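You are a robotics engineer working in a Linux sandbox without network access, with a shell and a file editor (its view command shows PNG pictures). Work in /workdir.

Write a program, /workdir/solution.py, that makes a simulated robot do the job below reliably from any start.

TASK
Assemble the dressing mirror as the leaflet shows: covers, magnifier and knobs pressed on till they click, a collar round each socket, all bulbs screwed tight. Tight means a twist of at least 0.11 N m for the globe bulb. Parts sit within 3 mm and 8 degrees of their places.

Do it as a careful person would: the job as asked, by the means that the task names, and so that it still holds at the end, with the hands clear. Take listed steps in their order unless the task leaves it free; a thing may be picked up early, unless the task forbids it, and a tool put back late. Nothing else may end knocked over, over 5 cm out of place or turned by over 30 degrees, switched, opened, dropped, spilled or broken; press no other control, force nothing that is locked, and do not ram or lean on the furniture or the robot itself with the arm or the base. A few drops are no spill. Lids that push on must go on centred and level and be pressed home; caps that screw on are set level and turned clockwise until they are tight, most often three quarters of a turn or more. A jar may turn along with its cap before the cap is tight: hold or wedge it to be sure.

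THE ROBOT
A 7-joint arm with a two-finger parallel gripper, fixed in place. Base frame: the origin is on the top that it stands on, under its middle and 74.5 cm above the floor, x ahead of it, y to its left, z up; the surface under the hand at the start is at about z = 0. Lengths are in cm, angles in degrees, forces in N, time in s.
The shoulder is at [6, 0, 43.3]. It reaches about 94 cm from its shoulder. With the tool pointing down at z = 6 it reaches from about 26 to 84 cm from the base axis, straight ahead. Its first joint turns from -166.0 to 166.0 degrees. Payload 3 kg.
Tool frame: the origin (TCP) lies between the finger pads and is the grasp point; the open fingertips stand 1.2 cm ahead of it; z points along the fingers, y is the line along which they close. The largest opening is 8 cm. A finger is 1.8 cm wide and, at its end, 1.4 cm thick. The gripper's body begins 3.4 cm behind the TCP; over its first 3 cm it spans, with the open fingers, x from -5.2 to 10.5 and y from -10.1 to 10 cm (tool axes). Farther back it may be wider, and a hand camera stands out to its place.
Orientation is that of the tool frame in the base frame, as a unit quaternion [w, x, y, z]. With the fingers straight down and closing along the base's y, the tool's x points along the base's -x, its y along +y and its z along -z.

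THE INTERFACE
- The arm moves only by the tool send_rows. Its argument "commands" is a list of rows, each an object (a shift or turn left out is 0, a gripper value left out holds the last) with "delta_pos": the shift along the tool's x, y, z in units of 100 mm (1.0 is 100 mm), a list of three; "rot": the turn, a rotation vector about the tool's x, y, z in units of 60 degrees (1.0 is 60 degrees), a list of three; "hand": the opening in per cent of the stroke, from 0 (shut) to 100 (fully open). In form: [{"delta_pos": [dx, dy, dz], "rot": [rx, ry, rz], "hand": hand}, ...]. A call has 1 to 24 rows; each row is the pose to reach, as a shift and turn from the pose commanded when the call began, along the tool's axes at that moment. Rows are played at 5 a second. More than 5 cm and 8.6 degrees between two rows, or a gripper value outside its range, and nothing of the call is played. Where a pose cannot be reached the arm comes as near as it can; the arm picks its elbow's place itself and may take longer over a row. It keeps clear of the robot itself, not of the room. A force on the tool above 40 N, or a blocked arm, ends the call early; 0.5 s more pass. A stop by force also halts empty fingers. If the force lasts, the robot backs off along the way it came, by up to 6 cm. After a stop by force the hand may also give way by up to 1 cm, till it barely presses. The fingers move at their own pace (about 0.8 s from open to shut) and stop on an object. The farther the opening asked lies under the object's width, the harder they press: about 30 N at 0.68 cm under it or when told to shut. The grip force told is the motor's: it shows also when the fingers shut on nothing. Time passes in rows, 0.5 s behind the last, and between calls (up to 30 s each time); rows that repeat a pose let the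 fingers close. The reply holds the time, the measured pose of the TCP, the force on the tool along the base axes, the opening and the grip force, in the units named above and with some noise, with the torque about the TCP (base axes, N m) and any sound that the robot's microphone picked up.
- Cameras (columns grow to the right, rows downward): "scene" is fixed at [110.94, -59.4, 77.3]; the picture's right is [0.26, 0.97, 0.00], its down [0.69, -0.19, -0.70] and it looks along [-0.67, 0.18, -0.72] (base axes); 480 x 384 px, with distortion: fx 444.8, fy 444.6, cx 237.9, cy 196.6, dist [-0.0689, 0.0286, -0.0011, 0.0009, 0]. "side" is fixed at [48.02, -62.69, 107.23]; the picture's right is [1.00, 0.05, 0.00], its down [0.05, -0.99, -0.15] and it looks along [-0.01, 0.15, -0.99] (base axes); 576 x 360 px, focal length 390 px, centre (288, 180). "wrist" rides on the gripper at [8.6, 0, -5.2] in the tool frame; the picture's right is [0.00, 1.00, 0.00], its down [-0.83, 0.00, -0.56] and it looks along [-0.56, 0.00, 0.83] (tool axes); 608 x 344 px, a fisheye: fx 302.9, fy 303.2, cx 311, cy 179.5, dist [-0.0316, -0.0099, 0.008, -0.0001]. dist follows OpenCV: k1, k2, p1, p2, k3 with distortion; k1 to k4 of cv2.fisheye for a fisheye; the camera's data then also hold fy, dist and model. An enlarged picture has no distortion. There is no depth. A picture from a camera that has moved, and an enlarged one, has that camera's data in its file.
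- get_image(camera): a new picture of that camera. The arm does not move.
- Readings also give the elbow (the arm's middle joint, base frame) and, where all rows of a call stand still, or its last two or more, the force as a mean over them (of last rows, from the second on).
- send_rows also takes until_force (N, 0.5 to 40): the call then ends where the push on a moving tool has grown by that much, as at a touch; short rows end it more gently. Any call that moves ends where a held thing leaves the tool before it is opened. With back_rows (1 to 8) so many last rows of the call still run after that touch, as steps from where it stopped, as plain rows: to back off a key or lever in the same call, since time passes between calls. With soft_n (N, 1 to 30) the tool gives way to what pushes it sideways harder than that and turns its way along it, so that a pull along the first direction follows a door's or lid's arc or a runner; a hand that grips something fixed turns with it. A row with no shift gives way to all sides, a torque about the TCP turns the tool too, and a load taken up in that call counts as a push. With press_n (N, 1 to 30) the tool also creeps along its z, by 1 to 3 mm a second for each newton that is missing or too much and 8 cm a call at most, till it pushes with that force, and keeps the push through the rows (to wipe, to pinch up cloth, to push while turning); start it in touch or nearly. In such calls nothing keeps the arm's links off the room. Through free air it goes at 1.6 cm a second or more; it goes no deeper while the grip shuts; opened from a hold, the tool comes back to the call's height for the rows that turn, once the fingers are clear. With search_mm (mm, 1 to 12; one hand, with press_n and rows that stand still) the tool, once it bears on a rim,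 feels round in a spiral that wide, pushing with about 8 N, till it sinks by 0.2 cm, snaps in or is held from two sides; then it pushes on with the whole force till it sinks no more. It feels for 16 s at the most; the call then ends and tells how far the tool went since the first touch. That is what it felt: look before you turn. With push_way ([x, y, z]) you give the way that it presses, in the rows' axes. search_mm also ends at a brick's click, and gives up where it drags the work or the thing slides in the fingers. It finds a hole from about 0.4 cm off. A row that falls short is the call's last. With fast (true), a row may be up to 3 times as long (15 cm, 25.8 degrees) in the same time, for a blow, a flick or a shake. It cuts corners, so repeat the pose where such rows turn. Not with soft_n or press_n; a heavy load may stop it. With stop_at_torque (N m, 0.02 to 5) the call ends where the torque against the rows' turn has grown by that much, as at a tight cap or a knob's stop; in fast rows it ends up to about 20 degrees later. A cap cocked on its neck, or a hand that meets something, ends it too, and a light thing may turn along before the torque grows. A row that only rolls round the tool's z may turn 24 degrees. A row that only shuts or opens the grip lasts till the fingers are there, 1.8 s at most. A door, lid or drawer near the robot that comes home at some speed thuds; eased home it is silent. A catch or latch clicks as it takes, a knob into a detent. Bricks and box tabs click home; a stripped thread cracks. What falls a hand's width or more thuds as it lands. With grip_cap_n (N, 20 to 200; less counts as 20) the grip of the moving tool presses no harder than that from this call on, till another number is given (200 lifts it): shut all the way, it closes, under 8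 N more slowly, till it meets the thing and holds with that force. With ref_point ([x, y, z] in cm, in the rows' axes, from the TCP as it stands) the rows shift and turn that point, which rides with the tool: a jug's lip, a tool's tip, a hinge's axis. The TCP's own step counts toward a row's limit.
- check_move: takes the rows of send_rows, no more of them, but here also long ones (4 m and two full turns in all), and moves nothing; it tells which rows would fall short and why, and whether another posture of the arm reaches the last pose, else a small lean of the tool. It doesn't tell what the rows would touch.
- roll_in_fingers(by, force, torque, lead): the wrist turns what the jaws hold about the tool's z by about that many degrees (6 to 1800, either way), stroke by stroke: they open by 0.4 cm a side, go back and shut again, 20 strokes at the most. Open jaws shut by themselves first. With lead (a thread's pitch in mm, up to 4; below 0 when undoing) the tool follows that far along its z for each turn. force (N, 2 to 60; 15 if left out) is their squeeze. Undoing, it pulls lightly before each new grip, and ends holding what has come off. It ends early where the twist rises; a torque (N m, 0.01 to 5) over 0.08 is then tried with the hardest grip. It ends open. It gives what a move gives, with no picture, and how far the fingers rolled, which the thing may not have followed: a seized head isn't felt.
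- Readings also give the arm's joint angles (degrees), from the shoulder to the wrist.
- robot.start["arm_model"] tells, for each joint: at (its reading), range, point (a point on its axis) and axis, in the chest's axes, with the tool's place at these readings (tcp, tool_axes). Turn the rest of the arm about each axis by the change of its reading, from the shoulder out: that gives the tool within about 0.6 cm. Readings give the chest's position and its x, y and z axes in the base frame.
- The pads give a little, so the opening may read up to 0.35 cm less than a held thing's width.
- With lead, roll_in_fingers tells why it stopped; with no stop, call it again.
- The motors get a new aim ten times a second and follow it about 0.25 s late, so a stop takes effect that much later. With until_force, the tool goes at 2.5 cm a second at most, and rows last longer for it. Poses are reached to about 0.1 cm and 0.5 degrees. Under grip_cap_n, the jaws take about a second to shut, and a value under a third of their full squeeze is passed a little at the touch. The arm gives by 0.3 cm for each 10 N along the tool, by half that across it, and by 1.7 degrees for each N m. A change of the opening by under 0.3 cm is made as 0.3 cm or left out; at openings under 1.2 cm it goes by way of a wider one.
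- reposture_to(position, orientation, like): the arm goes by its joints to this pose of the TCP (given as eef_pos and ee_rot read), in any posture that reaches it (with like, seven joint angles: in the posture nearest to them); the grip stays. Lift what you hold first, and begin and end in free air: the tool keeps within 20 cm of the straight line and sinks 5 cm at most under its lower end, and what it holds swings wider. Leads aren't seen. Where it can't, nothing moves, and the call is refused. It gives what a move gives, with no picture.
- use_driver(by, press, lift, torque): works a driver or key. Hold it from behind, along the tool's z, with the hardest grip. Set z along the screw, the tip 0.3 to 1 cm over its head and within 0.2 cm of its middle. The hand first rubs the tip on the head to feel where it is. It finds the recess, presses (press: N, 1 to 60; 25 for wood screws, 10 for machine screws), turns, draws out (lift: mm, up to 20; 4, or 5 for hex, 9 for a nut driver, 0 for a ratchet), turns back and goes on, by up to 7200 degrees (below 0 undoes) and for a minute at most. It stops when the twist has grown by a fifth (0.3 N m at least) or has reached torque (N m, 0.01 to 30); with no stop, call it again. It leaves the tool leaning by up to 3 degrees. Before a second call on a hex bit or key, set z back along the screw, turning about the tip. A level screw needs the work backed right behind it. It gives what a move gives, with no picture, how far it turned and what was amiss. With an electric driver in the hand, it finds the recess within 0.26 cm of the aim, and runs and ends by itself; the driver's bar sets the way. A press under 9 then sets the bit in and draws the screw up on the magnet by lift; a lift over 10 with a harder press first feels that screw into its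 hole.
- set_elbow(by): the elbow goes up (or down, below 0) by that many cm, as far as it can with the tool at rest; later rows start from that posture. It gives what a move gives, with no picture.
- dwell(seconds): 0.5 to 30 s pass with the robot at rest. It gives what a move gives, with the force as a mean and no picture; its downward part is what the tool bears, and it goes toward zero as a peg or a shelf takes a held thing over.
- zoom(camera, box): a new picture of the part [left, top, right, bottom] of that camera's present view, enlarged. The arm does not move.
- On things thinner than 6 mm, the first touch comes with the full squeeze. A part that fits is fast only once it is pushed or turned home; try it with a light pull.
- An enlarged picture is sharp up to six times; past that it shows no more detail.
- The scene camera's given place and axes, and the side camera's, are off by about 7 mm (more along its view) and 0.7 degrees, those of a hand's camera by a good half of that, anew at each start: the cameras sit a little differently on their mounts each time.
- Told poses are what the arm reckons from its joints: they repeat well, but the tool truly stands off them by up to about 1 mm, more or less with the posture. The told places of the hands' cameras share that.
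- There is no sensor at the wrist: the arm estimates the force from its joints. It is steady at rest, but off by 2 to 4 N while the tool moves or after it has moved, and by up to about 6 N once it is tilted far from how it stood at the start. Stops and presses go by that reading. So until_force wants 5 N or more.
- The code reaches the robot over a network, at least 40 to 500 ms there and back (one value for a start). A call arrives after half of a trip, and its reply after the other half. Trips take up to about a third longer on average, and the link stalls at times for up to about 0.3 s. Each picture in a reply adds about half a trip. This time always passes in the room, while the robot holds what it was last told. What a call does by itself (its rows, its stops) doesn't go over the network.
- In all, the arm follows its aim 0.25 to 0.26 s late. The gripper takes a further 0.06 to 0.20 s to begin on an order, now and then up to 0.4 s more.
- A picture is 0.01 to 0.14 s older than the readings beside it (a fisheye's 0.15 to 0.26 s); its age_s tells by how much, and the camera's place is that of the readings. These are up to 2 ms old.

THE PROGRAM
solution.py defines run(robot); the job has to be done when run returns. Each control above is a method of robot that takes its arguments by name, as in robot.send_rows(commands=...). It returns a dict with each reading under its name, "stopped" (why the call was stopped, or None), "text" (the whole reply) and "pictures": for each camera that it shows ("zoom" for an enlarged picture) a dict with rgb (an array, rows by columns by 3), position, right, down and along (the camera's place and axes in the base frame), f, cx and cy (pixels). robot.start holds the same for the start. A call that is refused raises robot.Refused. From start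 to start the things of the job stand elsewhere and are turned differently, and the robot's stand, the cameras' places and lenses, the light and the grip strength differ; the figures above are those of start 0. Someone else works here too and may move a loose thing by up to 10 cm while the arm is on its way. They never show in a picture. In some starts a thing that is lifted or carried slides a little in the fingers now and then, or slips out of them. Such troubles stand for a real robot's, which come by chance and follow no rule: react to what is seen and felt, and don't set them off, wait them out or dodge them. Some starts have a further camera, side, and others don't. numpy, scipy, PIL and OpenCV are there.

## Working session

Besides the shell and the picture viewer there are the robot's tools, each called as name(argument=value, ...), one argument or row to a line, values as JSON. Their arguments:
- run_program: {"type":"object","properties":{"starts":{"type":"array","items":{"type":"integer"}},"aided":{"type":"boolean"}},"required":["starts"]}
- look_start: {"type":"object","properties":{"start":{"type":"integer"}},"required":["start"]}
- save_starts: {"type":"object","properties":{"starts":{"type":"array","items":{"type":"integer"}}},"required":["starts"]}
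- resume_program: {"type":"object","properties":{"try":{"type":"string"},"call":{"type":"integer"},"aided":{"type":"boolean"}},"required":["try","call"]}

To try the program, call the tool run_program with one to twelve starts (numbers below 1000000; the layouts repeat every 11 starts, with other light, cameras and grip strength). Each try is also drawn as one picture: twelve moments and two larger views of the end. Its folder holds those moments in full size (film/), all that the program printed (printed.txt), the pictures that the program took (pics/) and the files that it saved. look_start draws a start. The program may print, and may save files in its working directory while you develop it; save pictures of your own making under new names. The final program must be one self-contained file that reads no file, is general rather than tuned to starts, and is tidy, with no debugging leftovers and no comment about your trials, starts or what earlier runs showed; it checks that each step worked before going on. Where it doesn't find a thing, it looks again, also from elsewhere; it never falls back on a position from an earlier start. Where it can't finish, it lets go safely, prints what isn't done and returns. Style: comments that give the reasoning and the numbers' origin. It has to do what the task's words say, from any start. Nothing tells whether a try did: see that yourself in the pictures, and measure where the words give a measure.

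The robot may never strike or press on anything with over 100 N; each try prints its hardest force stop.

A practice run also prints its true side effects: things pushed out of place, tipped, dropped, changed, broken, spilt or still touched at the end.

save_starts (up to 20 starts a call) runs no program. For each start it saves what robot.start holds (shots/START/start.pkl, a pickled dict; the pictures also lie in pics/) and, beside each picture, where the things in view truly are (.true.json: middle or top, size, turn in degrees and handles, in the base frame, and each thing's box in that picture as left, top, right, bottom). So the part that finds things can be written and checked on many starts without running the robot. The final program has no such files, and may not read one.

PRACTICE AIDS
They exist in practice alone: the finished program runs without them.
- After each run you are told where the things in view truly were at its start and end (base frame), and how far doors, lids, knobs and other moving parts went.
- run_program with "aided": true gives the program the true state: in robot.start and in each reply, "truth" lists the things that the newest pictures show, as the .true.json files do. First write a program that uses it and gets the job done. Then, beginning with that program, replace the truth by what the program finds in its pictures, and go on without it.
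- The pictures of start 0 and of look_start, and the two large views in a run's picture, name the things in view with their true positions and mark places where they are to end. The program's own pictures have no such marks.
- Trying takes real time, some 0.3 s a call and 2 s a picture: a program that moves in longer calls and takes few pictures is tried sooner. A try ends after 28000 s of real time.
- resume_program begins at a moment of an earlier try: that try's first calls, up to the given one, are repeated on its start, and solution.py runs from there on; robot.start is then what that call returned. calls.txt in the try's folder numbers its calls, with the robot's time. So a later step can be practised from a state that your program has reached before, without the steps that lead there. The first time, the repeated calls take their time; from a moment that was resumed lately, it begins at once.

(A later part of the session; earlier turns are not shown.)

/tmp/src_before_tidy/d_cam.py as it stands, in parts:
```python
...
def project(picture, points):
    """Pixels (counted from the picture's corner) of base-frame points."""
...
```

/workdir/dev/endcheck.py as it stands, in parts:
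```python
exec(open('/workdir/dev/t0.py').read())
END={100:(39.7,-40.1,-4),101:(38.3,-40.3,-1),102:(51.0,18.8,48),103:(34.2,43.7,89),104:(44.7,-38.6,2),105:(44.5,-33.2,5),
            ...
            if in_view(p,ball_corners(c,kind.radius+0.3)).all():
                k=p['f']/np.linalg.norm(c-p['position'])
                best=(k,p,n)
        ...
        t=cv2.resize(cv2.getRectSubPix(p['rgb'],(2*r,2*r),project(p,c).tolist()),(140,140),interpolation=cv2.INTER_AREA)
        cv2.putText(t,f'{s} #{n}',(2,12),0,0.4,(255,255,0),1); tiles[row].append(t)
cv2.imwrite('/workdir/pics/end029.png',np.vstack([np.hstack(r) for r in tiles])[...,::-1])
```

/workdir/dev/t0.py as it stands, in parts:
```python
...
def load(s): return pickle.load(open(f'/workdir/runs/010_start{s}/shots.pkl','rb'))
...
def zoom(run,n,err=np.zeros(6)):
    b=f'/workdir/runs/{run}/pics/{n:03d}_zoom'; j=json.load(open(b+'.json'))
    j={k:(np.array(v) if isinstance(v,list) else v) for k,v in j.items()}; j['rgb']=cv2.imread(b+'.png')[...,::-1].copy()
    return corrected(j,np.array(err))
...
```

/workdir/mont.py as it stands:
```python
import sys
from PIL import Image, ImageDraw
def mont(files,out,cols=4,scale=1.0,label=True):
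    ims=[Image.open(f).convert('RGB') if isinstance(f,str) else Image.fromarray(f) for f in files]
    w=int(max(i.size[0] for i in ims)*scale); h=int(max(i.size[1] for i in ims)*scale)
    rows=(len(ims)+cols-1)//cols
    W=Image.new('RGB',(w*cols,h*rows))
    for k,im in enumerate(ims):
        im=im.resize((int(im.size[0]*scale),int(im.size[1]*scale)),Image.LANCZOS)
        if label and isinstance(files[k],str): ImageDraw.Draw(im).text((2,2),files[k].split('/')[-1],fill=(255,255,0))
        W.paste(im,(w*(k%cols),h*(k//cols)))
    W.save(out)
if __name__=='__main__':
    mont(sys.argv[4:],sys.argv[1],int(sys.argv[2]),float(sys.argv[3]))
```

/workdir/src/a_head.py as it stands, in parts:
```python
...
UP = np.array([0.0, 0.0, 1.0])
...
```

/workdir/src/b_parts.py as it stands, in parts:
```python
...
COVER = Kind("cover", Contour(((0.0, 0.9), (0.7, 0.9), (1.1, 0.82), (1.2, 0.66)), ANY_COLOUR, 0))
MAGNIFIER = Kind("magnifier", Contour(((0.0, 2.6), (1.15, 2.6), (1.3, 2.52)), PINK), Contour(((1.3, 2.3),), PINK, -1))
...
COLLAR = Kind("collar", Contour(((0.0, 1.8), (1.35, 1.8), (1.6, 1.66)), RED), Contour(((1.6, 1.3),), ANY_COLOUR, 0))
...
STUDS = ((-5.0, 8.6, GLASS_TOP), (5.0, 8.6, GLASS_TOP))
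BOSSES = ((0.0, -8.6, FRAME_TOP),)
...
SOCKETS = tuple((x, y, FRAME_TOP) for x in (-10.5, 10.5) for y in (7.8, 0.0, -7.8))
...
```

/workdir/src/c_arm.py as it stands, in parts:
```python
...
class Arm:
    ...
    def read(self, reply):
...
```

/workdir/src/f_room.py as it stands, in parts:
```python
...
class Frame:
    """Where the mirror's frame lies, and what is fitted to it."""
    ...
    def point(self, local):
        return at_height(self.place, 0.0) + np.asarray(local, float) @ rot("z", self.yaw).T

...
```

run_program(
  starts=[2201,2202,2203,2204,2205,2206,2207,2208,2209,2210,2211],
)

```text
start 2201: the program ran to its end; ended at 1335 s after 482 calls; force stops 0; side effects: none; picture: runs/030_start2201/film.png
truly, at the start (base frame, cm): dressing mirror frame middle [39.9, -40.2, 2.3], turned -3.0 degrees; socket collar middle [3.3, -39.0, 1.6], turned 0.0 degrees; socket collar middle [10.8, -38.9, 1.6], turned 0.0 degrees; socket collar middle [18.3, -38.9, 1.6], turned 0.0 degrees; socket collar middle [3.3, -32.4, 1.6], turned 0.0 degrees; socket collar middle [10.8, -32.3, 1.6], turned 0.0 degrees; socket collar middle [18.3, -32.3, 1.6], turned 0.0 degrees; globe bulb middle [66.6, -46.5, 4.5], turned -12.0 degrees; globe bulb middle [76.4, -48.5, 4.5], turned -12.0 degrees; globe bulb middle [68.2, -38.6, 4.5], turned -12.0 degrees; globe bulb middle [78.0, -40.6, 4.5], turned -12.0 degrees; globe bulb middle [69.8, -30.8, 4.5], turned -12.0 degrees; globe bulb middle [79.6, -32.8, 4.5], turned -12.0 degrees; dimmer knob middle [1.8, -45.4, 1.6], turned 0.0 degrees; dimmer knob middle [7.3, -45.4, 1.6], turned 0.0 degrees; screw cover middle [3.9, -50.7, 1.4], turned 0.0 degrees
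truly, at the end (base frame, cm): dressing mirror frame middle [39.8, -40.2, 2.3], turned -3.0 degrees; socket collar middle [29.3, -39.7, 3.6], turned 0.0 degrees; socket collar middle [50.7, -33.1, 3.6], turned 1.0 degrees; socket collar middle [49.8, -48.6, 3.6], turned 0.0 degrees; socket collar middle [29.7, -31.8, 3.6], turned 1.0 degrees; socket collar middle [28.9, -47.4, 3.6], turned 0.0 degrees; socket collar middle [50.3, -40.9, 3.6], turned 12.0 degrees; globe bulb middle [28.9, -47.4, 6.5], turned -11.0 degrees; globe bulb middle [49.8, -48.6, 6.5], turned 23.0 degrees; globe bulb middle [29.3, -39.6, 6.5], turned -11.0 degrees; globe bulb middle [50.3, -40.8, 6.5], turned 17.0 degrees; globe bulb middle [29.8, -31.8, 6.5], turned -10.0 degrees; globe bulb middle [50.8, -33.0, 6.5], turned 12.0 degrees; dimmer knob middle [45.1, -49.1, 3.6], turned 1.0 degrees; dimmer knob middle [33.5, -48.5, 3.6], turned 1.0 degrees; screw cover middle [45.3, -31.9, 3.8], turned 7.0 degrees
Trying again: the cover has slipped out.
Trying again: the collar has slipped out.
The mirror is assembled.

start 2202: the program ran to its end; ended at 1157 s after 423 calls; force stops 0; side effects: none; picture: runs/030_start2202/film.png
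truly, at the start (base frame, cm): dressing mirror frame middle [38.9, -40.4, 2.3], turned 0.0 degrees; socket collar middle [3.5, -36.3, 1.6], turned 0.0 degrees; socket collar middle [11.0, -36.3, 1.6], turned 0.0 degrees; socket collar middle [18.5, -36.3, 1.6], turned 0.0 degrees; socket collar middle [3.5, -29.7, 1.6], turned 0.0 degrees; socket collar middle [11.0, -29.7, 1.6], turned 0.0 degrees; socket collar middle [18.5, -29.7, 1.6], turned 0.0 degrees; globe bulb middle [66.3, -45.4, 4.5], turned -9.0 degrees; globe bulb middle [76.1, -47.1, 4.5], turned -9.0 degrees; globe bulb middle [67.6, -37.5, 4.5], turned -9.0 degrees; globe bulb middle [77.5, -39.2, 4.5], turned -9.0 degrees; globe bulb middle [68.9, -29.6, 4.5], turned -9.0 degrees; globe bulb middle [78.8, -31.3, 4.5], turned -9.0 degrees; dimmer knob middle [2.0, -42.7, 1.6], turned 0.0 degrees; dimmer knob middle [7.5, -42.7, 1.6], turned 0.0 degrees; screw cover middle [4.0, -48.0, 1.4], turned 0.0 degrees
truly, at the end (base frame, cm): dressing mirror frame middle [38.8, -40.3, 2.3], turned 0.0 degrees; socket collar middle [28.3, -40.3, 3.6], turned 0.0 degrees; socket collar middle [49.3, -32.6, 3.6], turned 0.0 degrees; socket collar middle [49.4, -48.2, 3.6], turned 0.0 degrees; socket collar middle [28.3, -32.6, 3.6], turned 0.0 degrees; socket collar middle [28.3, -48.2, 3.6], turned 0.0 degrees; socket collar middle [49.4, -40.4, 3.6], turned 0.0 degrees; globe bulb middle [28.3, -48.1, 6.5], turned -33.0 degrees; globe bulb middle [49.3, -48.1, 6.5], turned 26.0 degrees; globe bulb middle [28.3, -40.3, 6.5], turned -9.0 degrees; globe bulb middle [49.3, -40.3, 6.5], turned 21.0 degrees; globe bulb middle [28.3, -32.5, 6.5], turned -24.0 degrees; globe bulb middle [49.3, -32.5, 6.5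], turned 16.0 degrees; dimmer knob middle [44.6, -48.9, 3.6], turned 0.0 degrees; dimmer knob middle [33.0, -48.9, 3.6], turned 1.0 degrees; screw cover middle [43.8, -31.7, 3.8], turned 0.0 degrees
The mirror is assembled.

start 2203: the program ran to its end; ended at 1201 s after 427 calls; force stops 0; side effects: none; picture: runs/030_start2203/film.png
truly, at the start (base frame, cm): dressing mirror frame middle [51.0, 18.9, 2.3], turned 48.0 degrees; socket collar middle [31.0, -11.4, 1.6], turned 43.0 degrees; socket collar middle [36.5, -6.3, 1.6], turned 43.0 degrees; socket collar middle [42.0, -1.2, 1.6], turned 43.0 degrees; socket collar middle [26.5, -6.6, 1.6], turned 43.0 degrees; socket collar middle [32.0, -1.5, 1.6], turned 43.0 degrees; socket collar middle [37.5, 3.6, 1.6], turned 43.0 degrees; globe bulb middle [75.3, 24.3, 4.5], turned 47.0 degrees; globe bulb middle [82.1, 31.7, 4.5], turned 47.0 degrees; globe bulb middle [69.4, 29.8, 4.5], turned 47.0 degrees; globe bulb middle [76.2, 37.1, 4.5], turned 47.0 degrees; globe bulb middle [63.5, 35.2, 4.5], turned 47.0 degrees; globe bulb middle [70.3, 42.5, 4.5], turned 47.0 degrees; dimmer knob middle [34.3, -17.2, 1.6], turned 43.0 degrees; dimmer knob middle [38.3, -13.4, 1.6], turned 43.0 degrees; screw cover middle [39.3, -19.7, 1.4], turned 43.0 degrees
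truly, at the end (base frame, cm): dressing mirror frame middle [50.8, 18.9, 2.3], turned 48.0 degrees; socket collar middle [38.0, 16.2, 3.6], turned 42.0 degrees; socket collar middle [49.6, 5.8, 3.6], turned 42.0 degrees; socket collar middle [57.8, 26.7, 3.6], turned 42.0 degrees; socket collar middle [43.7, 11.0, 3.6], turned 108.0 degrees; socket collar middle [52.0, 31.8, 3.6], turned 94.0 degrees; socket collar middle [63.6, 21.5, 3.6], turned 43.0 degrees; globe bulb middle [49.6, 5.9, 6.5], turned 49.0 degrees; globe bulb middle [63.6, 21.5, 6.5], turned 76.0 degrees; globe bulb middle [43.8, 11.1, 6.5], turned 50.0 degrees; globe bulb middle [57.8, 26.7, 6.5], turned 67.0 degrees; globe bulb middle [38.0, 16.3, 6.5], turned 49.0 degrees; globe bulb middle [52.0, 31.9, 6.5], turned 50.0 degrees; dimmer knob middle [61.1, 17.4, 3.6], turned 37.0 degrees; dimmer knob middle [53.3, 8.8, 3.6], turned 42.0 degrees; screw cover middle [47.8, 28.3, 3.8], turned 34.0 degrees
The mirror is assembled.

start 2204: the program ran to its end; ended at 1100 s after 420 calls; force stops 0; side effects: none; picture: runs/030_start2204/film.png
truly, at the start (base frame, cm): dressing mirror frame middle [34.4, 43.8, 2.3], turned 89.0 degrees; socket collar middle [31.3, 8.5, 1.6], turned 90.0 degrees; socket collar middle [31.3, 16.0, 1.6], turned 90.0 degrees; socket collar middle [31.3, 23.5, 1.6], turned 90.0 degrees; socket collar middle [24.7, 8.5, 1.6], turned 90.0 degrees; socket collar middle [24.7, 16.0, 1.6], turned 90.0 degrees; socket collar middle [24.7, 23.5, 1.6], turned 90.0 degrees; globe bulb middle [44.0, 64.2, 4.5], turned 83.0 degrees; globe bulb middle [45.3, 74.1, 4.5], turned 83.0 degrees; globe bulb middle [36.1, 65.2, 4.5], turned 83.0 degrees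; globe bulb middle [37.3, 75.1, 4.5], turned 83.0 degrees; globe bulb middle [28.1, 66.2, 4.5], turned 83.0 degrees; globe bulb middle [29.4, 76.1, 4.5], turned 83.0 degrees; dimmer knob middle [37.7, 7.0, 1.6], turned 90.0 degrees; dimmer knob middle [37.7, 12.5, 1.6], turned 90.0 degrees; screw cover middle [43.0, 9.0, 1.4], turned 90.0 degrees
truly, at the end (base frame, cm): dressing mirror frame middle [34.7, 43.4, 2.3], turned 90.0 degrees; socket collar middle [34.7, 32.9, 3.6], turned 90.0 degrees; socket collar middle [27.0, 53.9, 3.6], turned 90.0 degrees; socket collar middle [42.6, 53.9, 3.6], turned 90.0 degrees; socket collar middle [26.9, 32.9, 3.6], turned 155.0 degrees; socket collar middle [42.5, 32.9, 3.6], turned 138.0 degrees; socket collar middle [34.8, 53.8, 3.6], turned 0.0 degrees; globe bulb middle [42.4, 32.8, 6.5], turned 84.0 degrees; globe bulb middle [42.5, 53.8, 6.5], turned 113.0 degrees; globe bulb middle [34.6, 32.9, 6.5], turned 84.0 degrees; globe bulb middle [34.7, 53.9, 6.5], turned 107.0 degrees; globe bulb middle [26.8, 32.9, 6.5], turned 87.0 degrees; globe bulb middle [26.9, 53.9, 6.5], turned 102.0 degrees; dimmer knob middle [43.3, 49.1, 3.6], turned 90.0 degrees; dimmer knob middle [43.2, 37.5, 3.6], turned 90.0 degrees; screw cover middle [26.1, 48.4, 3.8], turned 93.0 degrees
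The mirror is assembled.

start 2205: the program ran to its end; ended at 1153 s after 442 calls; force stops 0; side effects: none; picture: runs/030_start2205/film.png
truly, at the start (base frame, cm): dressing mirror frame middle [44.9, -38.5, 2.3], turned 2.0 degrees; socket collar middle [8.3, -37.8, 1.6], turned 3.0 degrees; socket collar middle [15.8, -37.5, 1.6], turned 3.0 degrees; socket collar middle [23.3, -37.2, 1.6], turned 3.0 degrees; socket collar middle [8.0, -31.2, 1.6], turned 3.0 degrees; socket collar middle [15.5, -30.9, 1.6], turned 3.0 degrees; socket collar middle [23.0, -30.6, 1.6], turned 3.0 degrees; globe bulb middle [66.7, -47.6, 4.5], turned 3.0 degrees; globe bulb middle [76.7, -47.0, 4.5], turned 3.0 degrees; globe bulb middle [66.3, -39.6, 4.5], turned 3.0 degrees; globe bulb middle [76.2, -39.0, 4.5], turned 3.0 degrees; globe bulb middle [65.8, -31.6, 4.5], turned 3.0 degrees; globe bulb middle [75.8, -31.0, 4.5], turned 3.0 degrees; dimmer knob middle [7.1, -44.3, 1.6], turned 3.0 degrees; dimmer knob middle [12.6, -44.0, 1.6], turned 3.0 degrees; screw cover middle [9.4, -49.5, 1.4], turned 3.0 degrees
truly, at the end (base frame, cm): dressing mirror frame middle [44.7, -38.3, 2.3], turned 3.0 degrees; socket collar middle [34.3, -38.9, 3.6], turned 3.0 degrees; socket collar middle [54.9, -30.0, 3.6], turned 3.0 degrees; socket collar middle [55.6, -45.6, 3.6], turned 3.0 degrees; socket collar middle [33.8, -31.0, 3.6], turned 3.0 degrees; socket collar middle [34.5, -46.6, 3.6], turned 3.0 degrees; socket collar middle [55.2, -37.8, 3.6], turned 3.0 degrees; globe bulb middle [54.8, -30.0, 6.5], turned 6.0 degrees; globe bulb middle [55.5, -45.6, 6.5], turned 42.0 degrees; globe bulb middle [34.2, -38.8, 6.5], turned 5.0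 degrees; globe bulb middle [55.2, -37.8, 6.5], turned 38.0 degrees; globe bulb middle [33.9, -31.0, 6.5], turned 5.0 degrees; globe bulb middle [34.6, -46.6, 6.5], turned 6.0 degrees; dimmer knob middle [50.9, -46.6, 3.6], turned 3.0 degrees; dimmer knob middle [39.3, -47.1, 3.6], turned 3.0 degrees; screw cover middle [49.3, -29.5, 3.8], turned 2.0 degrees
Trying again: the bulb does not get tight.
Trying again: the bulb does not get tight.
The mirror is assembled.

start 2206: the program ran to its end; ended at 1093 s after 456 calls; force stops 0; side effects: none; picture: runs/030_start2206/film.png
truly, at the start (base frame, cm): dressing mirror frame middle [44.6, -33.3, 2.3], turned 6.0 degrees; socket collar middle [8.5, -31.3, 1.6], turned 0.0 degrees; socket collar middle [16.0, -31.3, 1.6], turned 0.0 degrees; socket collar middle [23.5, -31.3, 1.6], turned 0.0 degrees; socket collar middle [8.5, -24.7, 1.6], turned 0.0 degrees; socket collar middle [16.0, -24.7, 1.6], turned 0.0 degrees; socket collar middle [23.5, -24.7, 1.6], turned 0.0 degrees; globe bulb middle [71.8, -43.7, 4.5], turned 12.0 degrees; globe bulb middle [81.6, -41.7, 4.5], turned 12.0 degrees; globe bulb middle [70.2, -35.8, 4.5], turned 12.0 degrees; globe bulb middle [80.0, -33.9, 4.5], turned 12.0 degrees; globe bulb middle [68.6, -28.0, 4.5], turned 12.0 degrees; globe bulb middle [78.4, -26.0, 4.5], turned 12.0 degrees; dimmer knob middle [7.0, -37.7, 1.6], turned 0.0 degrees; dimmer knob middle [12.5, -37.7, 1.6], turned 0.0 degrees; screw cover middle [9.0, -43.0, 1.4], turned 0.0 degrees
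truly, at the end (base frame, cm): dressing mirror frame middle [44.6, -33.4, 2.3], turned 6.0 degrees; socket collar middle [34.1, -34.5, 3.6], turned -5.0 degrees; socket collar middle [54.2, -24.7, 3.6], turned -99.0 degrees; socket collar middle [55.8, -40.1, 3.6], turned 0.0 degrees; socket collar middle [33.3, -26.7, 3.6], turned 90.0 degrees; socket collar middle [34.9, -42.2, 3.6], turned 0.0 degrees; socket collar middle [54.9, -32.4, 3.6], turned 0.0 degrees; globe bulb middle [54.2, -24.6, 6.5], turned 53.0 degrees; globe bulb middle [55.8, -40.1, 6.5], turned 48.0 degrees; globe bulb middle [34.1, -34.5, 6.5], turned 13.0 degrees; globe bulb middle [55.0, -32.4, 6.5], turned 45.0 degrees; globe bulb middle [33.3, -26.7, 6.5], turned 12.0 degrees; globe bulb middle [34.9, -42.2, 6.5], turned 13.0 degrees; dimmer knob middle [51.2, -41.4, 3.6], turned -1.0 degrees; dimmer knob middle [39.6, -42.5, 3.6], turned -1.0 degrees; screw cover middle [48.7, -24.3, 3.8], turned -4.0 degrees
Trying again: the collar has slipped out.
The mirror is assembled.

start 2207: the program ran to its end; ended at 1102 s after 427 calls; force stops 0; side effects: none; picture: runs/030_start2207/film.png
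truly, at the start (base frame, cm): dressing mirror frame middle [39.9, -39.6, 2.3], turned -8.0 degrees; socket collar middle [3.5, -36.3, 1.6], turned 0.0 degrees; socket collar middle [11.0, -36.3, 1.6], turned 0.0 degrees; socket collar middle [18.5, -36.3, 1.6], turned 0.0 degrees; socket collar middle [3.5, -29.7, 1.6], turned 0.0 degrees; socket collar middle [11.0, -29.7, 1.6], turned 0.0 degrees; socket collar middle [18.5, -29.7, 1.6], turned 0.0 degrees; globe bulb middle [66.2, -50.8, 4.5], turned 4.0 degrees; globe bulb middle [76.1, -50.0, 4.5], turned 4.0 degrees; globe bulb middle [65.6, -42.8, 4.5], turned 4.0 degrees; globe bulb middle [75.5, -42.1, 4.5], turned 4.0 degrees; globe bulb middle [65.0, -34.8, 4.5], turned 4.0 degrees; globe bulb middle [74.9, -34.1, 4.5], turned 4.0 degrees; dimmer knob middle [2.0, -42.7, 1.6], turned 0.0 degrees; dimmer knob middle [7.5, -42.7, 1.6], turned 0.0 degrees; screw cover middle [4.0, -48.0, 1.4], turned 0.0 degrees
truly, at the end (base frame, cm): dressing mirror frame middle [39.8, -39.7, 2.3], turned -9.0 degrees; socket collar middle [29.4, -38.2, 3.6], turned 1.0 degrees; socket collar middle [51.3, -33.6, 3.6], turned 1.0 degrees; socket collar middle [49.0, -49.1, 3.6], turned 1.0 degrees; socket collar middle [30.6, -30.5, 3.6], turned 0.0 degrees; socket collar middle [28.2, -46.0, 3.6], turned 0.0 degrees; socket collar middle [50.2, -41.4, 3.6], turned 1.0 degrees; globe bulb middle [51.4, -33.6, 6.5], turned 39.0 degrees; globe bulb middle [49.0, -49.0, 6.5], turned 34.0 degrees; globe bulb middle [29.4, -38.2, 6.5], turned 5.0 degrees; globe bulb middle [50.2, -41.3, 6.5], turned 28.0 degrees; globe bulb middle [30.6, -30.5, 6.5], turned 5.0 degrees; globe bulb middle [28.3, -45.9, 6.5], turned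 4.0 degrees; dimmer knob middle [44.3, -49.1, 3.6], turned 1.0 degrees; dimmer knob middle [32.8, -47.4, 3.6], turned 3.0 degrees; screw cover middle [46.0, -32.0, 3.8], turned 2.0 degrees
The mirror is assembled.

start 2208: the program ran to its end; ended at 1120 s after 457 calls; force stops 0; side effects: none; picture: runs/030_start2208/film.png
truly, at the start (base frame, cm): dressing mirror frame middle [38.6, -38.1, 2.3], turned -2.0 degrees; socket collar middle [3.5, -36.3, 1.6], turned 0.0 degrees; socket collar middle [11.0, -36.3, 1.6], turned 0.0 degrees; socket collar middle [18.5, -36.3, 1.6], turned 0.0 degrees; socket collar middle [3.5, -29.7, 1.6], turned 0.0 degrees; socket collar middle [11.0, -29.7, 1.6], turned 0.0 degrees; socket collar middle [18.5, -29.7, 1.6], turned 0.0 degrees; globe bulb middle [68.2, -48.7, 4.5], turned 3.0 degrees; globe bulb middle [78.1, -48.3, 4.5], turned 3.0 degrees; globe bulb middle [67.8, -40.7, 4.5], turned 3.0 degrees; globe bulb middle [77.8, -40.3, 4.5], turned 3.0 degrees; globe bulb middle [67.4, -32.8, 4.5], turned 3.0 degrees; globe bulb middle [77.4, -32.3, 4.5], turned 3.0 degrees; dimmer knob middle [2.0, -42.7, 1.6], turned 0.0 degrees; dimmer knob middle [7.5, -42.7, 1.6], turned 0.0 degrees; screw cover middle [4.0, -48.0, 1.4], turned 0.0 degrees
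truly, at the end (base frame, cm): dressing mirror frame middle [38.3, -38.2, 2.3], turned -2.0 degrees; socket collar middle [27.9, -37.9, 3.6], turned 0.0 degrees; socket collar middle [49.2, -30.7, 3.6], turned 0.0 degrees; socket collar middle [48.6, -46.4, 3.6], turned 0.0 degrees; socket collar middle [28.0, -30.1, 3.6], turned 0.0 degrees; socket collar middle [27.6, -45.7, 3.6], turned 0.0 degrees; socket collar middle [48.9, -38.6, 3.6], turned 0.0 degrees; globe bulb middle [49.1, -30.8, 6.5], turned 42.0 degrees; globe bulb middle [48.6, -46.4, 6.5], turned 39.0 degrees; globe bulb middle [27.8, -37.9, 6.5], turned 6.0 degrees; globe bulb middle [48.8, -38.6, 6.5], turned 18.0 degrees; globe bulb middle [28.1, -30.1, 6.5], turned 3.0 degrees; globe bulb middle [27.6, -45.7, 6.5], turned 11.0 degrees; dimmer knob middle [43.8, -47.0, 3.6], turned 0.0 degrees; dimmer knob middle [32.2, -46.6, 3.6], turned 0.0 degrees; screw cover middle [43.6, -29.8, 3.8], turned 2.0 degrees
The mirror is assembled.

start 2209: the program ran to its end; ended at 1215 s after 427 calls; force stops 0; side effects: none; picture: runs/030_start2209/film.png
truly, at the start (base frame, cm): dressing mirror frame middle [43.8, -31.1, 2.3], turned 4.0 degrees; socket collar middle [8.5, -31.3, 1.6], turned 0.0 degrees; socket collar middle [16.0, -31.3, 1.6], turned 0.0 degrees; socket collar middle [23.5, -31.3, 1.6], turned 0.0 degrees; socket collar middle [8.5, -24.7, 1.6], turned 0.0 degrees; socket collar middle [16.0, -24.7, 1.6], turned 0.0 degrees; socket collar middle [23.5, -24.7, 1.6], turned 0.0 degrees; globe bulb middle [68.2, -45.8, 4.5], turned -3.0 degrees; globe bulb middle [78.2, -46.4, 4.5], turned -3.0 degrees; globe bulb middle [68.7, -37.8, 4.5], turned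 -3.0 degrees; globe bulb middle [78.6, -38.4, 4.5], turned -3.0 degrees; globe bulb middle [69.1, -29.8, 4.5], turned -3.0 degrees; globe bulb middle [79.1, -30.5, 4.5], turned -3.0 degrees; dimmer knob middle [7.0, -37.7, 1.6], turned 0.0 degrees; dimmer knob middle [12.5, -37.7, 1.6], turned 0.0 degrees; screw cover middle [9.0, -43.0, 1.4], turned 0.0 degrees
truly, at the end (base frame, cm): dressing mirror frame middle [43.8, -30.8, 2.3], turned 4.0 degrees; socket collar middle [33.3, -31.5, 3.6], turned 0.0 degrees; socket collar middle [53.7, -22.3, 3.6], turned 0.0 degrees; socket collar middle [54.8, -37.8, 3.6], turned 0.0 degrees; socket collar middle [32.8, -23.7, 3.6], turned 88.0 degrees; socket collar middle [33.9, -39.3, 3.6], turned 0.0 degrees; socket collar middle [54.3, -30.1, 3.6], turned 0.0 degrees; globe bulb middle [33.8, -39.3, 6.5], turned -3.0 degrees; globe bulb middle [54.8, -37.9, 6.5], turned 36.0 degrees; globe bulb middle [33.3, -31.5, 6.5], turned -3.0 degrees; globe bulb middle [54.3, -30.1, 6.5], turned 32.0 degrees; globe bulb middle [32.8, -23.8, 6.5], turned -3.0 degrees; globe bulb middle [53.7, -22.3, 6.5], turned 25.0 degrees; dimmer knob middle [50.2, -39.0, 3.6], turned 0.0 degrees; dimmer knob middle [38.6, -39.8, 3.6], turned 0.0 degrees; screw cover middle [48.2, -21.9, 3.8], turned -2.0 degrees
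The mirror is assembled.

start 2210: the program ran to its end; ended at 1109 s after 422 calls; force stops 0; side effects: none; picture: runs/030_start2210/film.png
truly, at the start (base frame, cm): dressing mirror frame middle [39.9, -40.4, 2.3], turned -5.0 degrees; socket collar middle [3.5, -36.3, 1.6], turned 0.0 degrees; socket collar middle [11.0, -36.3, 1.6], turned 0.0 degrees; socket collar middle [18.5, -36.3, 1.6], turned 0.0 degrees; socket collar middle [3.5, -29.7, 1.6], turned 0.0 degrees; socket collar middle [11.0, -29.7, 1.6], turned 0.0 degrees; socket collar middle [18.5, -29.7, 1.6], turned 0.0 degrees; globe bulb middle [66.4, -48.9, 4.5], turned 6.0 degrees; globe bulb middle [76.3, -47.8, 4.5], turned 6.0 degrees; globe bulb middle [65.5, -41.0, 4.5], turned 6.0 degrees; globe bulb middle [75.4, -39.9, 4.5], turned 6.0 degrees; globe bulb middle [64.6, -33.0, 4.5], turned 6.0 degrees; globe bulb middle [74.6, -31.9, 4.5], turned 6.0 degrees; dimmer knob middle [2.0, -42.7, 1.6], turned 0.0 degrees; dimmer knob middle [7.5, -42.7, 1.6], turned 0.0 degrees; screw cover middle [4.0, -48.0, 1.4], turned 0.0 degrees
truly, at the end (base frame, cm): dressing mirror frame middle [39.9, -40.2, 2.3], turned -5.0 degrees; socket collar middle [29.4, -39.2, 3.6], turned 0.0 degrees; socket collar middle [51.0, -33.4, 3.6], turned 0.0 degrees; socket collar middle [49.7, -48.9, 3.6], turned 0.0 degrees; socket collar middle [30.1, -31.5, 3.6], turned 1.0 degrees; socket collar middle [28.7, -47.0, 3.6], turned 0.0 degrees; socket collar middle [50.4, -41.2, 3.6], turned 1.0 degrees; globe bulb middle [51.1, -33.4, 6.5], turned 9.0 degrees; globe bulb middle [49.7, -48.9, 6.5], turned 38.0 degrees; globe bulb middle [29.4, -39.2, 6.5], turned 7.0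 degrees; globe bulb middle [50.4, -41.1, 6.5], turned 34.0 degrees; globe bulb middle [30.1, -31.5, 6.5], turned 7.0 degrees; globe bulb middle [28.7, -47.0, 6.5], turned 7.0 degrees; dimmer knob middle [44.9, -49.3, 3.6], turned 0.0 degrees; dimmer knob middle [33.3, -48.2, 3.6], turned 0.0 degrees; screw cover middle [45.7, -32.1, 3.8], turned 2.0 degrees
The mirror is assembled.

start 2211: the program ran to its end; ended at 1091 s after 418 calls; force stops 0; side effects: none; picture: runs/030_start2211/film.png
truly, at the start (base frame, cm): dressing mirror frame middle [43.2, -38.5, 2.3], turned 0.0 degrees; socket collar middle [8.5, -36.3, 1.6], turned 0.0 degrees; socket collar middle [16.0, -36.3, 1.6], turned 0.0 degrees; socket collar middle [23.5, -36.3, 1.6], turned 0.0 degrees; socket collar middle [8.5, -29.7, 1.6], turned 0.0 degrees; socket collar middle [16.0, -29.7, 1.6], turned 0.0 degrees; socket collar middle [23.5, -29.7, 1.6], turned 0.0 degrees; globe bulb middle [65.4, -45.9, 4.5], turned -13.0 degrees; globe bulb middle [75.2, -48.1, 4.5], turned -13.0 degrees; globe bulb middle [67.2, -38.1, 4.5], turned -13.0 degrees; globe bulb middle [76.9, -40.3, 4.5], turned -13.0 degrees; globe bulb middle [68.9, -30.3, 4.5], turned -13.0 degrees; globe bulb middle [78.7, -32.5, 4.5], turned -13.0 degrees; dimmer knob middle [7.0, -42.7, 1.6], turned 0.0 degrees; dimmer knob middle [12.5, -42.7, 1.6], turned 0.0 degrees; screw cover middle [9.0, -48.0, 1.4], turned 0.0 degrees
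truly, at the end (base frame, cm): dressing mirror frame middle [43.0, -38.3, 2.3], turned 0.0 degrees; socket collar middle [32.4, -38.3, 3.6], turned 0.0 degrees; socket collar middle [53.5, -30.4, 3.6], turned 0.0 degrees; socket collar middle [53.5, -46.1, 3.6], turned 0.0 degrees; socket collar middle [32.5, -30.4, 3.6], turned 0.0 degrees; socket collar middle [32.5, -46.1, 3.6], turned 0.0 degrees; socket collar middle [53.5, -38.3, 3.6], turned 0.0 degrees; globe bulb middle [32.5, -46.1, 6.5], turned -12.0 degrees; globe bulb middle [53.5, -46.1, 6.5], turned 25.0 degrees; globe bulb middle [32.5, -38.3, 6.5], turned -12.0 degrees; globe bulb middle [53.5, -38.3, 6.5], turned 20.0 degrees; globe bulb middle [32.5, -30.5, 6.5], turned -11.0 degrees; globe bulb middle [53.5, -30.5, 6.5], turned 14.0 degrees; dimmer knob middle [48.8, -46.9, 3.6], turned 0.0 degrees; dimmer knob middle [37.2, -46.9, 3.6], turned 0.0 degrees; screw cover middle [48.0, -29.7, 3.8], turned 0.0 degrees
The mirror is assembled.
```

```bash
cd /workdir && md5sum solution.py && grep -n "roll_in" -B3 -A1 runs/030_start2205/calls.txt | cut -d' ' -f1-4 | sed 's/^[0-9]*[-:]//' | tr '\n' ';' | sed 's/--;/\n/g'
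```

```text
6f74c065b20f261a18cb6d3fb0f253e2  solution.py
290 433.2 s send_rows;291 434.2 s send_rows;292 435.3 s send_rows;293 515.0 s roll_in_fingers;294 516.6 s send_rows;-;314 547.2 s send_rows;315 548.2 s send_rows;316 549.2 s send_rows;317 635.6 s roll_in_fingers;318 637.0 s send_rows;-;337 667.5 s send_rows;338 668.5 s send_rows;339 669.5 s send_rows;340 756.0 s roll_in_fingers;341 757.4 s send_rows;-;359 783.6 s send_rows;360 784.6 s send_rows;361 785.6 s send_rows;362 854.3 s roll_in_fingers;363 876.1 s roll_in_fingers;364 877.5 s send_rows;-;383 905.7 s send_rows;384 906.7 s send_rows;385 908.0 s send_rows;386 976.8 s roll_in_fingers;387 978.5 s send_rows;-;392 984.6 s send_rows;393 985.6 s set_elbow;394 988.2 s send_rows;395 1011.2 s roll_in_fingers;396 1012.7 s send_rows;-;426 1042.3 s send_rows;427 1043.4 s send_rows;428 1045.2 s send_rows;429 1114.9 s roll_in_fingers;430 1116.3 s send_rows;-;434 1119.9 s zoom;435 1122.4 s send_rows;436 1125.0 s send_rows;437 1147.5 s roll_in_fingers;438 1149.0 s send_rows;
```

```bash
cd /workdir && python3 - <<'E'
import sys; sys.path.insert(0,'/workdir')
from mont import mont
from PIL import Image
import numpy as np
fs=[f'runs/029_start101/pics/{n}_zoom.png' for n in (163,173,174,175,176,194)]
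ims=[]
for f in fs:
    im=Image.open(f).convert('RGB'); im.thumbnail((330,300)); ims.append(np.array(im))
mont(ims,'pics/k101.png',cols=3)
E
```

```text
(no output)
```

View /workdir/pics/k101.png

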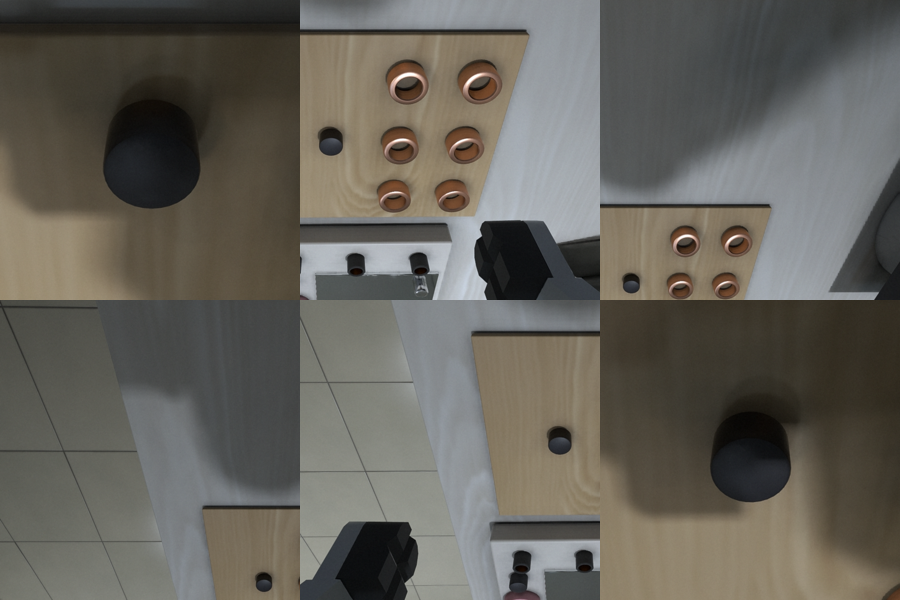

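```bash
cd /workdir && cat > dev/endcheck2.py <<'E'
exec(open('/workdir/dev/t0.py').read())
END={2201:(39.8,-40.2,-3.4),2202:(38.8,-40.3,0),2203:(50.8,18.9,48),2204:(34.7,43.4,90),2205:(44.7,-38.3,3),2206:(44.6,-33.4,6),
     2207:(39.8,-39.7,-9),2208:(38.3,-38.2,-2),2209:(43.8,-30.8,4),2210:(39.9,-40.2,-5),2211:(43.0,-38.3,0)}
def tile(s,kind,seat,size,pick):
    """the program's own check picture: a tight close-up that is centred on the seat"""
    c=Frame(END[s]).point(seat)+kind.middle*UP; found=[]
    for f in sorted(glob.glob(f'/workdir/runs/030_start{s}/pics/*_zoom.json')):
        n=int(f.split('/')[-1][:3]); j=json.load(open(f)); pos=np.array(j['position'])
        if abs(pos[2]-(seat[2]+kind.height+6.0+5.2))>0.6: continue
        p=zoom(f'030_start{s}',n); u=project(p,c)/p['rgb'].shape[1::-1]
        k=p['f']/np.linalg.norm(c-pos)
        if abs(u-.5).max()<.2 and p['rgb'].shape[1]/k<2*(kind.radius+2.0)*1.5: found.append((k,p,n))
    if not found: return np.zeros((size,size,3),np.uint8)
    k,p,n=found[pick]; r=int(k*(kind.radius+1.2))
    t=cv2.resize(cv2.getRectSubPix(p['rgb'],(2*r,2*r),project(p,c).tolist()),(size,size),interpolation=cv2.INTER_AREA)
    cv2.putText(t,f'{s} #{n}',(2,12),0,0.4,(255,255,0),1); return t
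rows=[np.hstack([tile(s,k,seat,120,-1) for s in END]) for k,seat in [(COVER,STUDS[0]),(COVER,STUDS[1]),(MAGNIFIER,BOSSES[0])]]
rows+=[np.hstack([tile(s,COLLAR,seat,220,-1) for seat in SOCKETS]) for s in (2201,2206)]
cv2.imwrite('/workdir/pics/end030.png',np.vstack(rows)[...,::-1])
E
python3 dev/endcheck2.py
```

```text
(no output)
```

View /workdir/pics/end030.png

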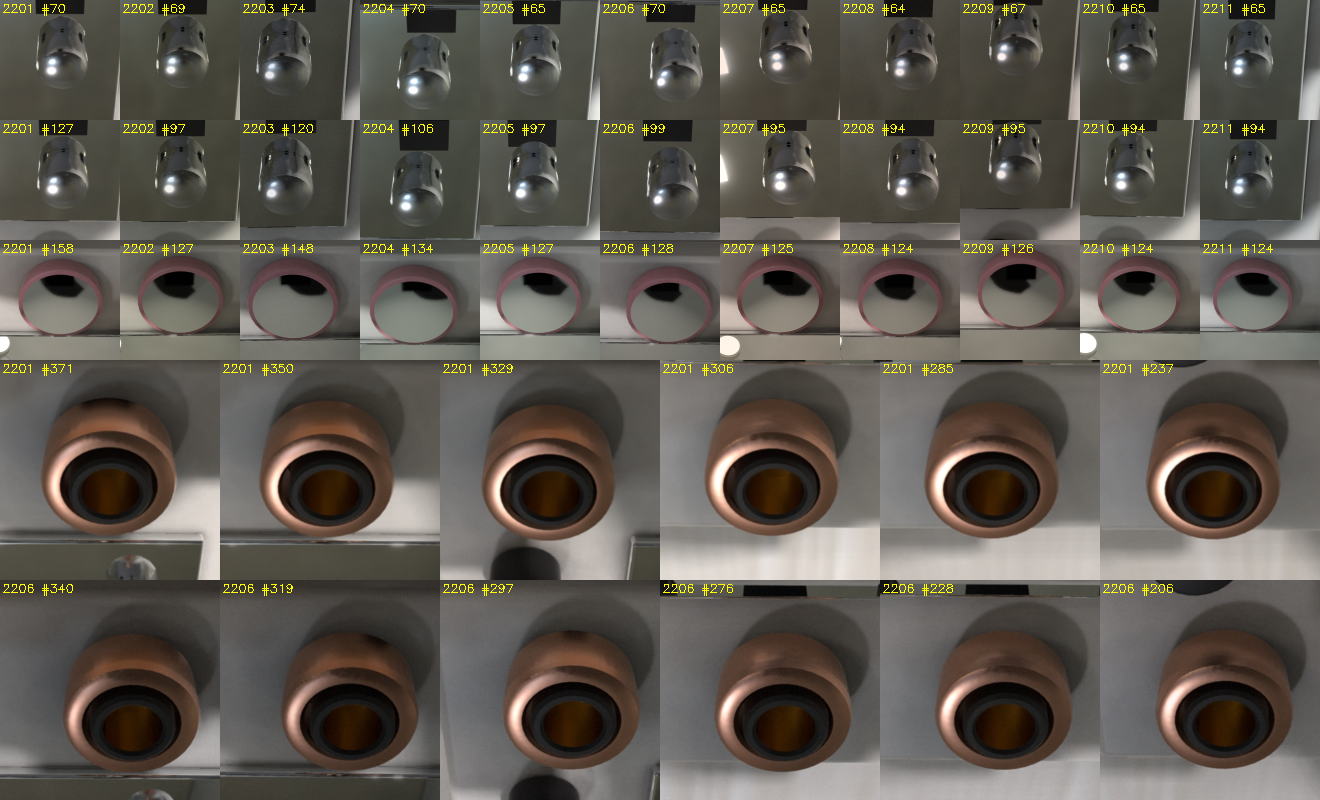

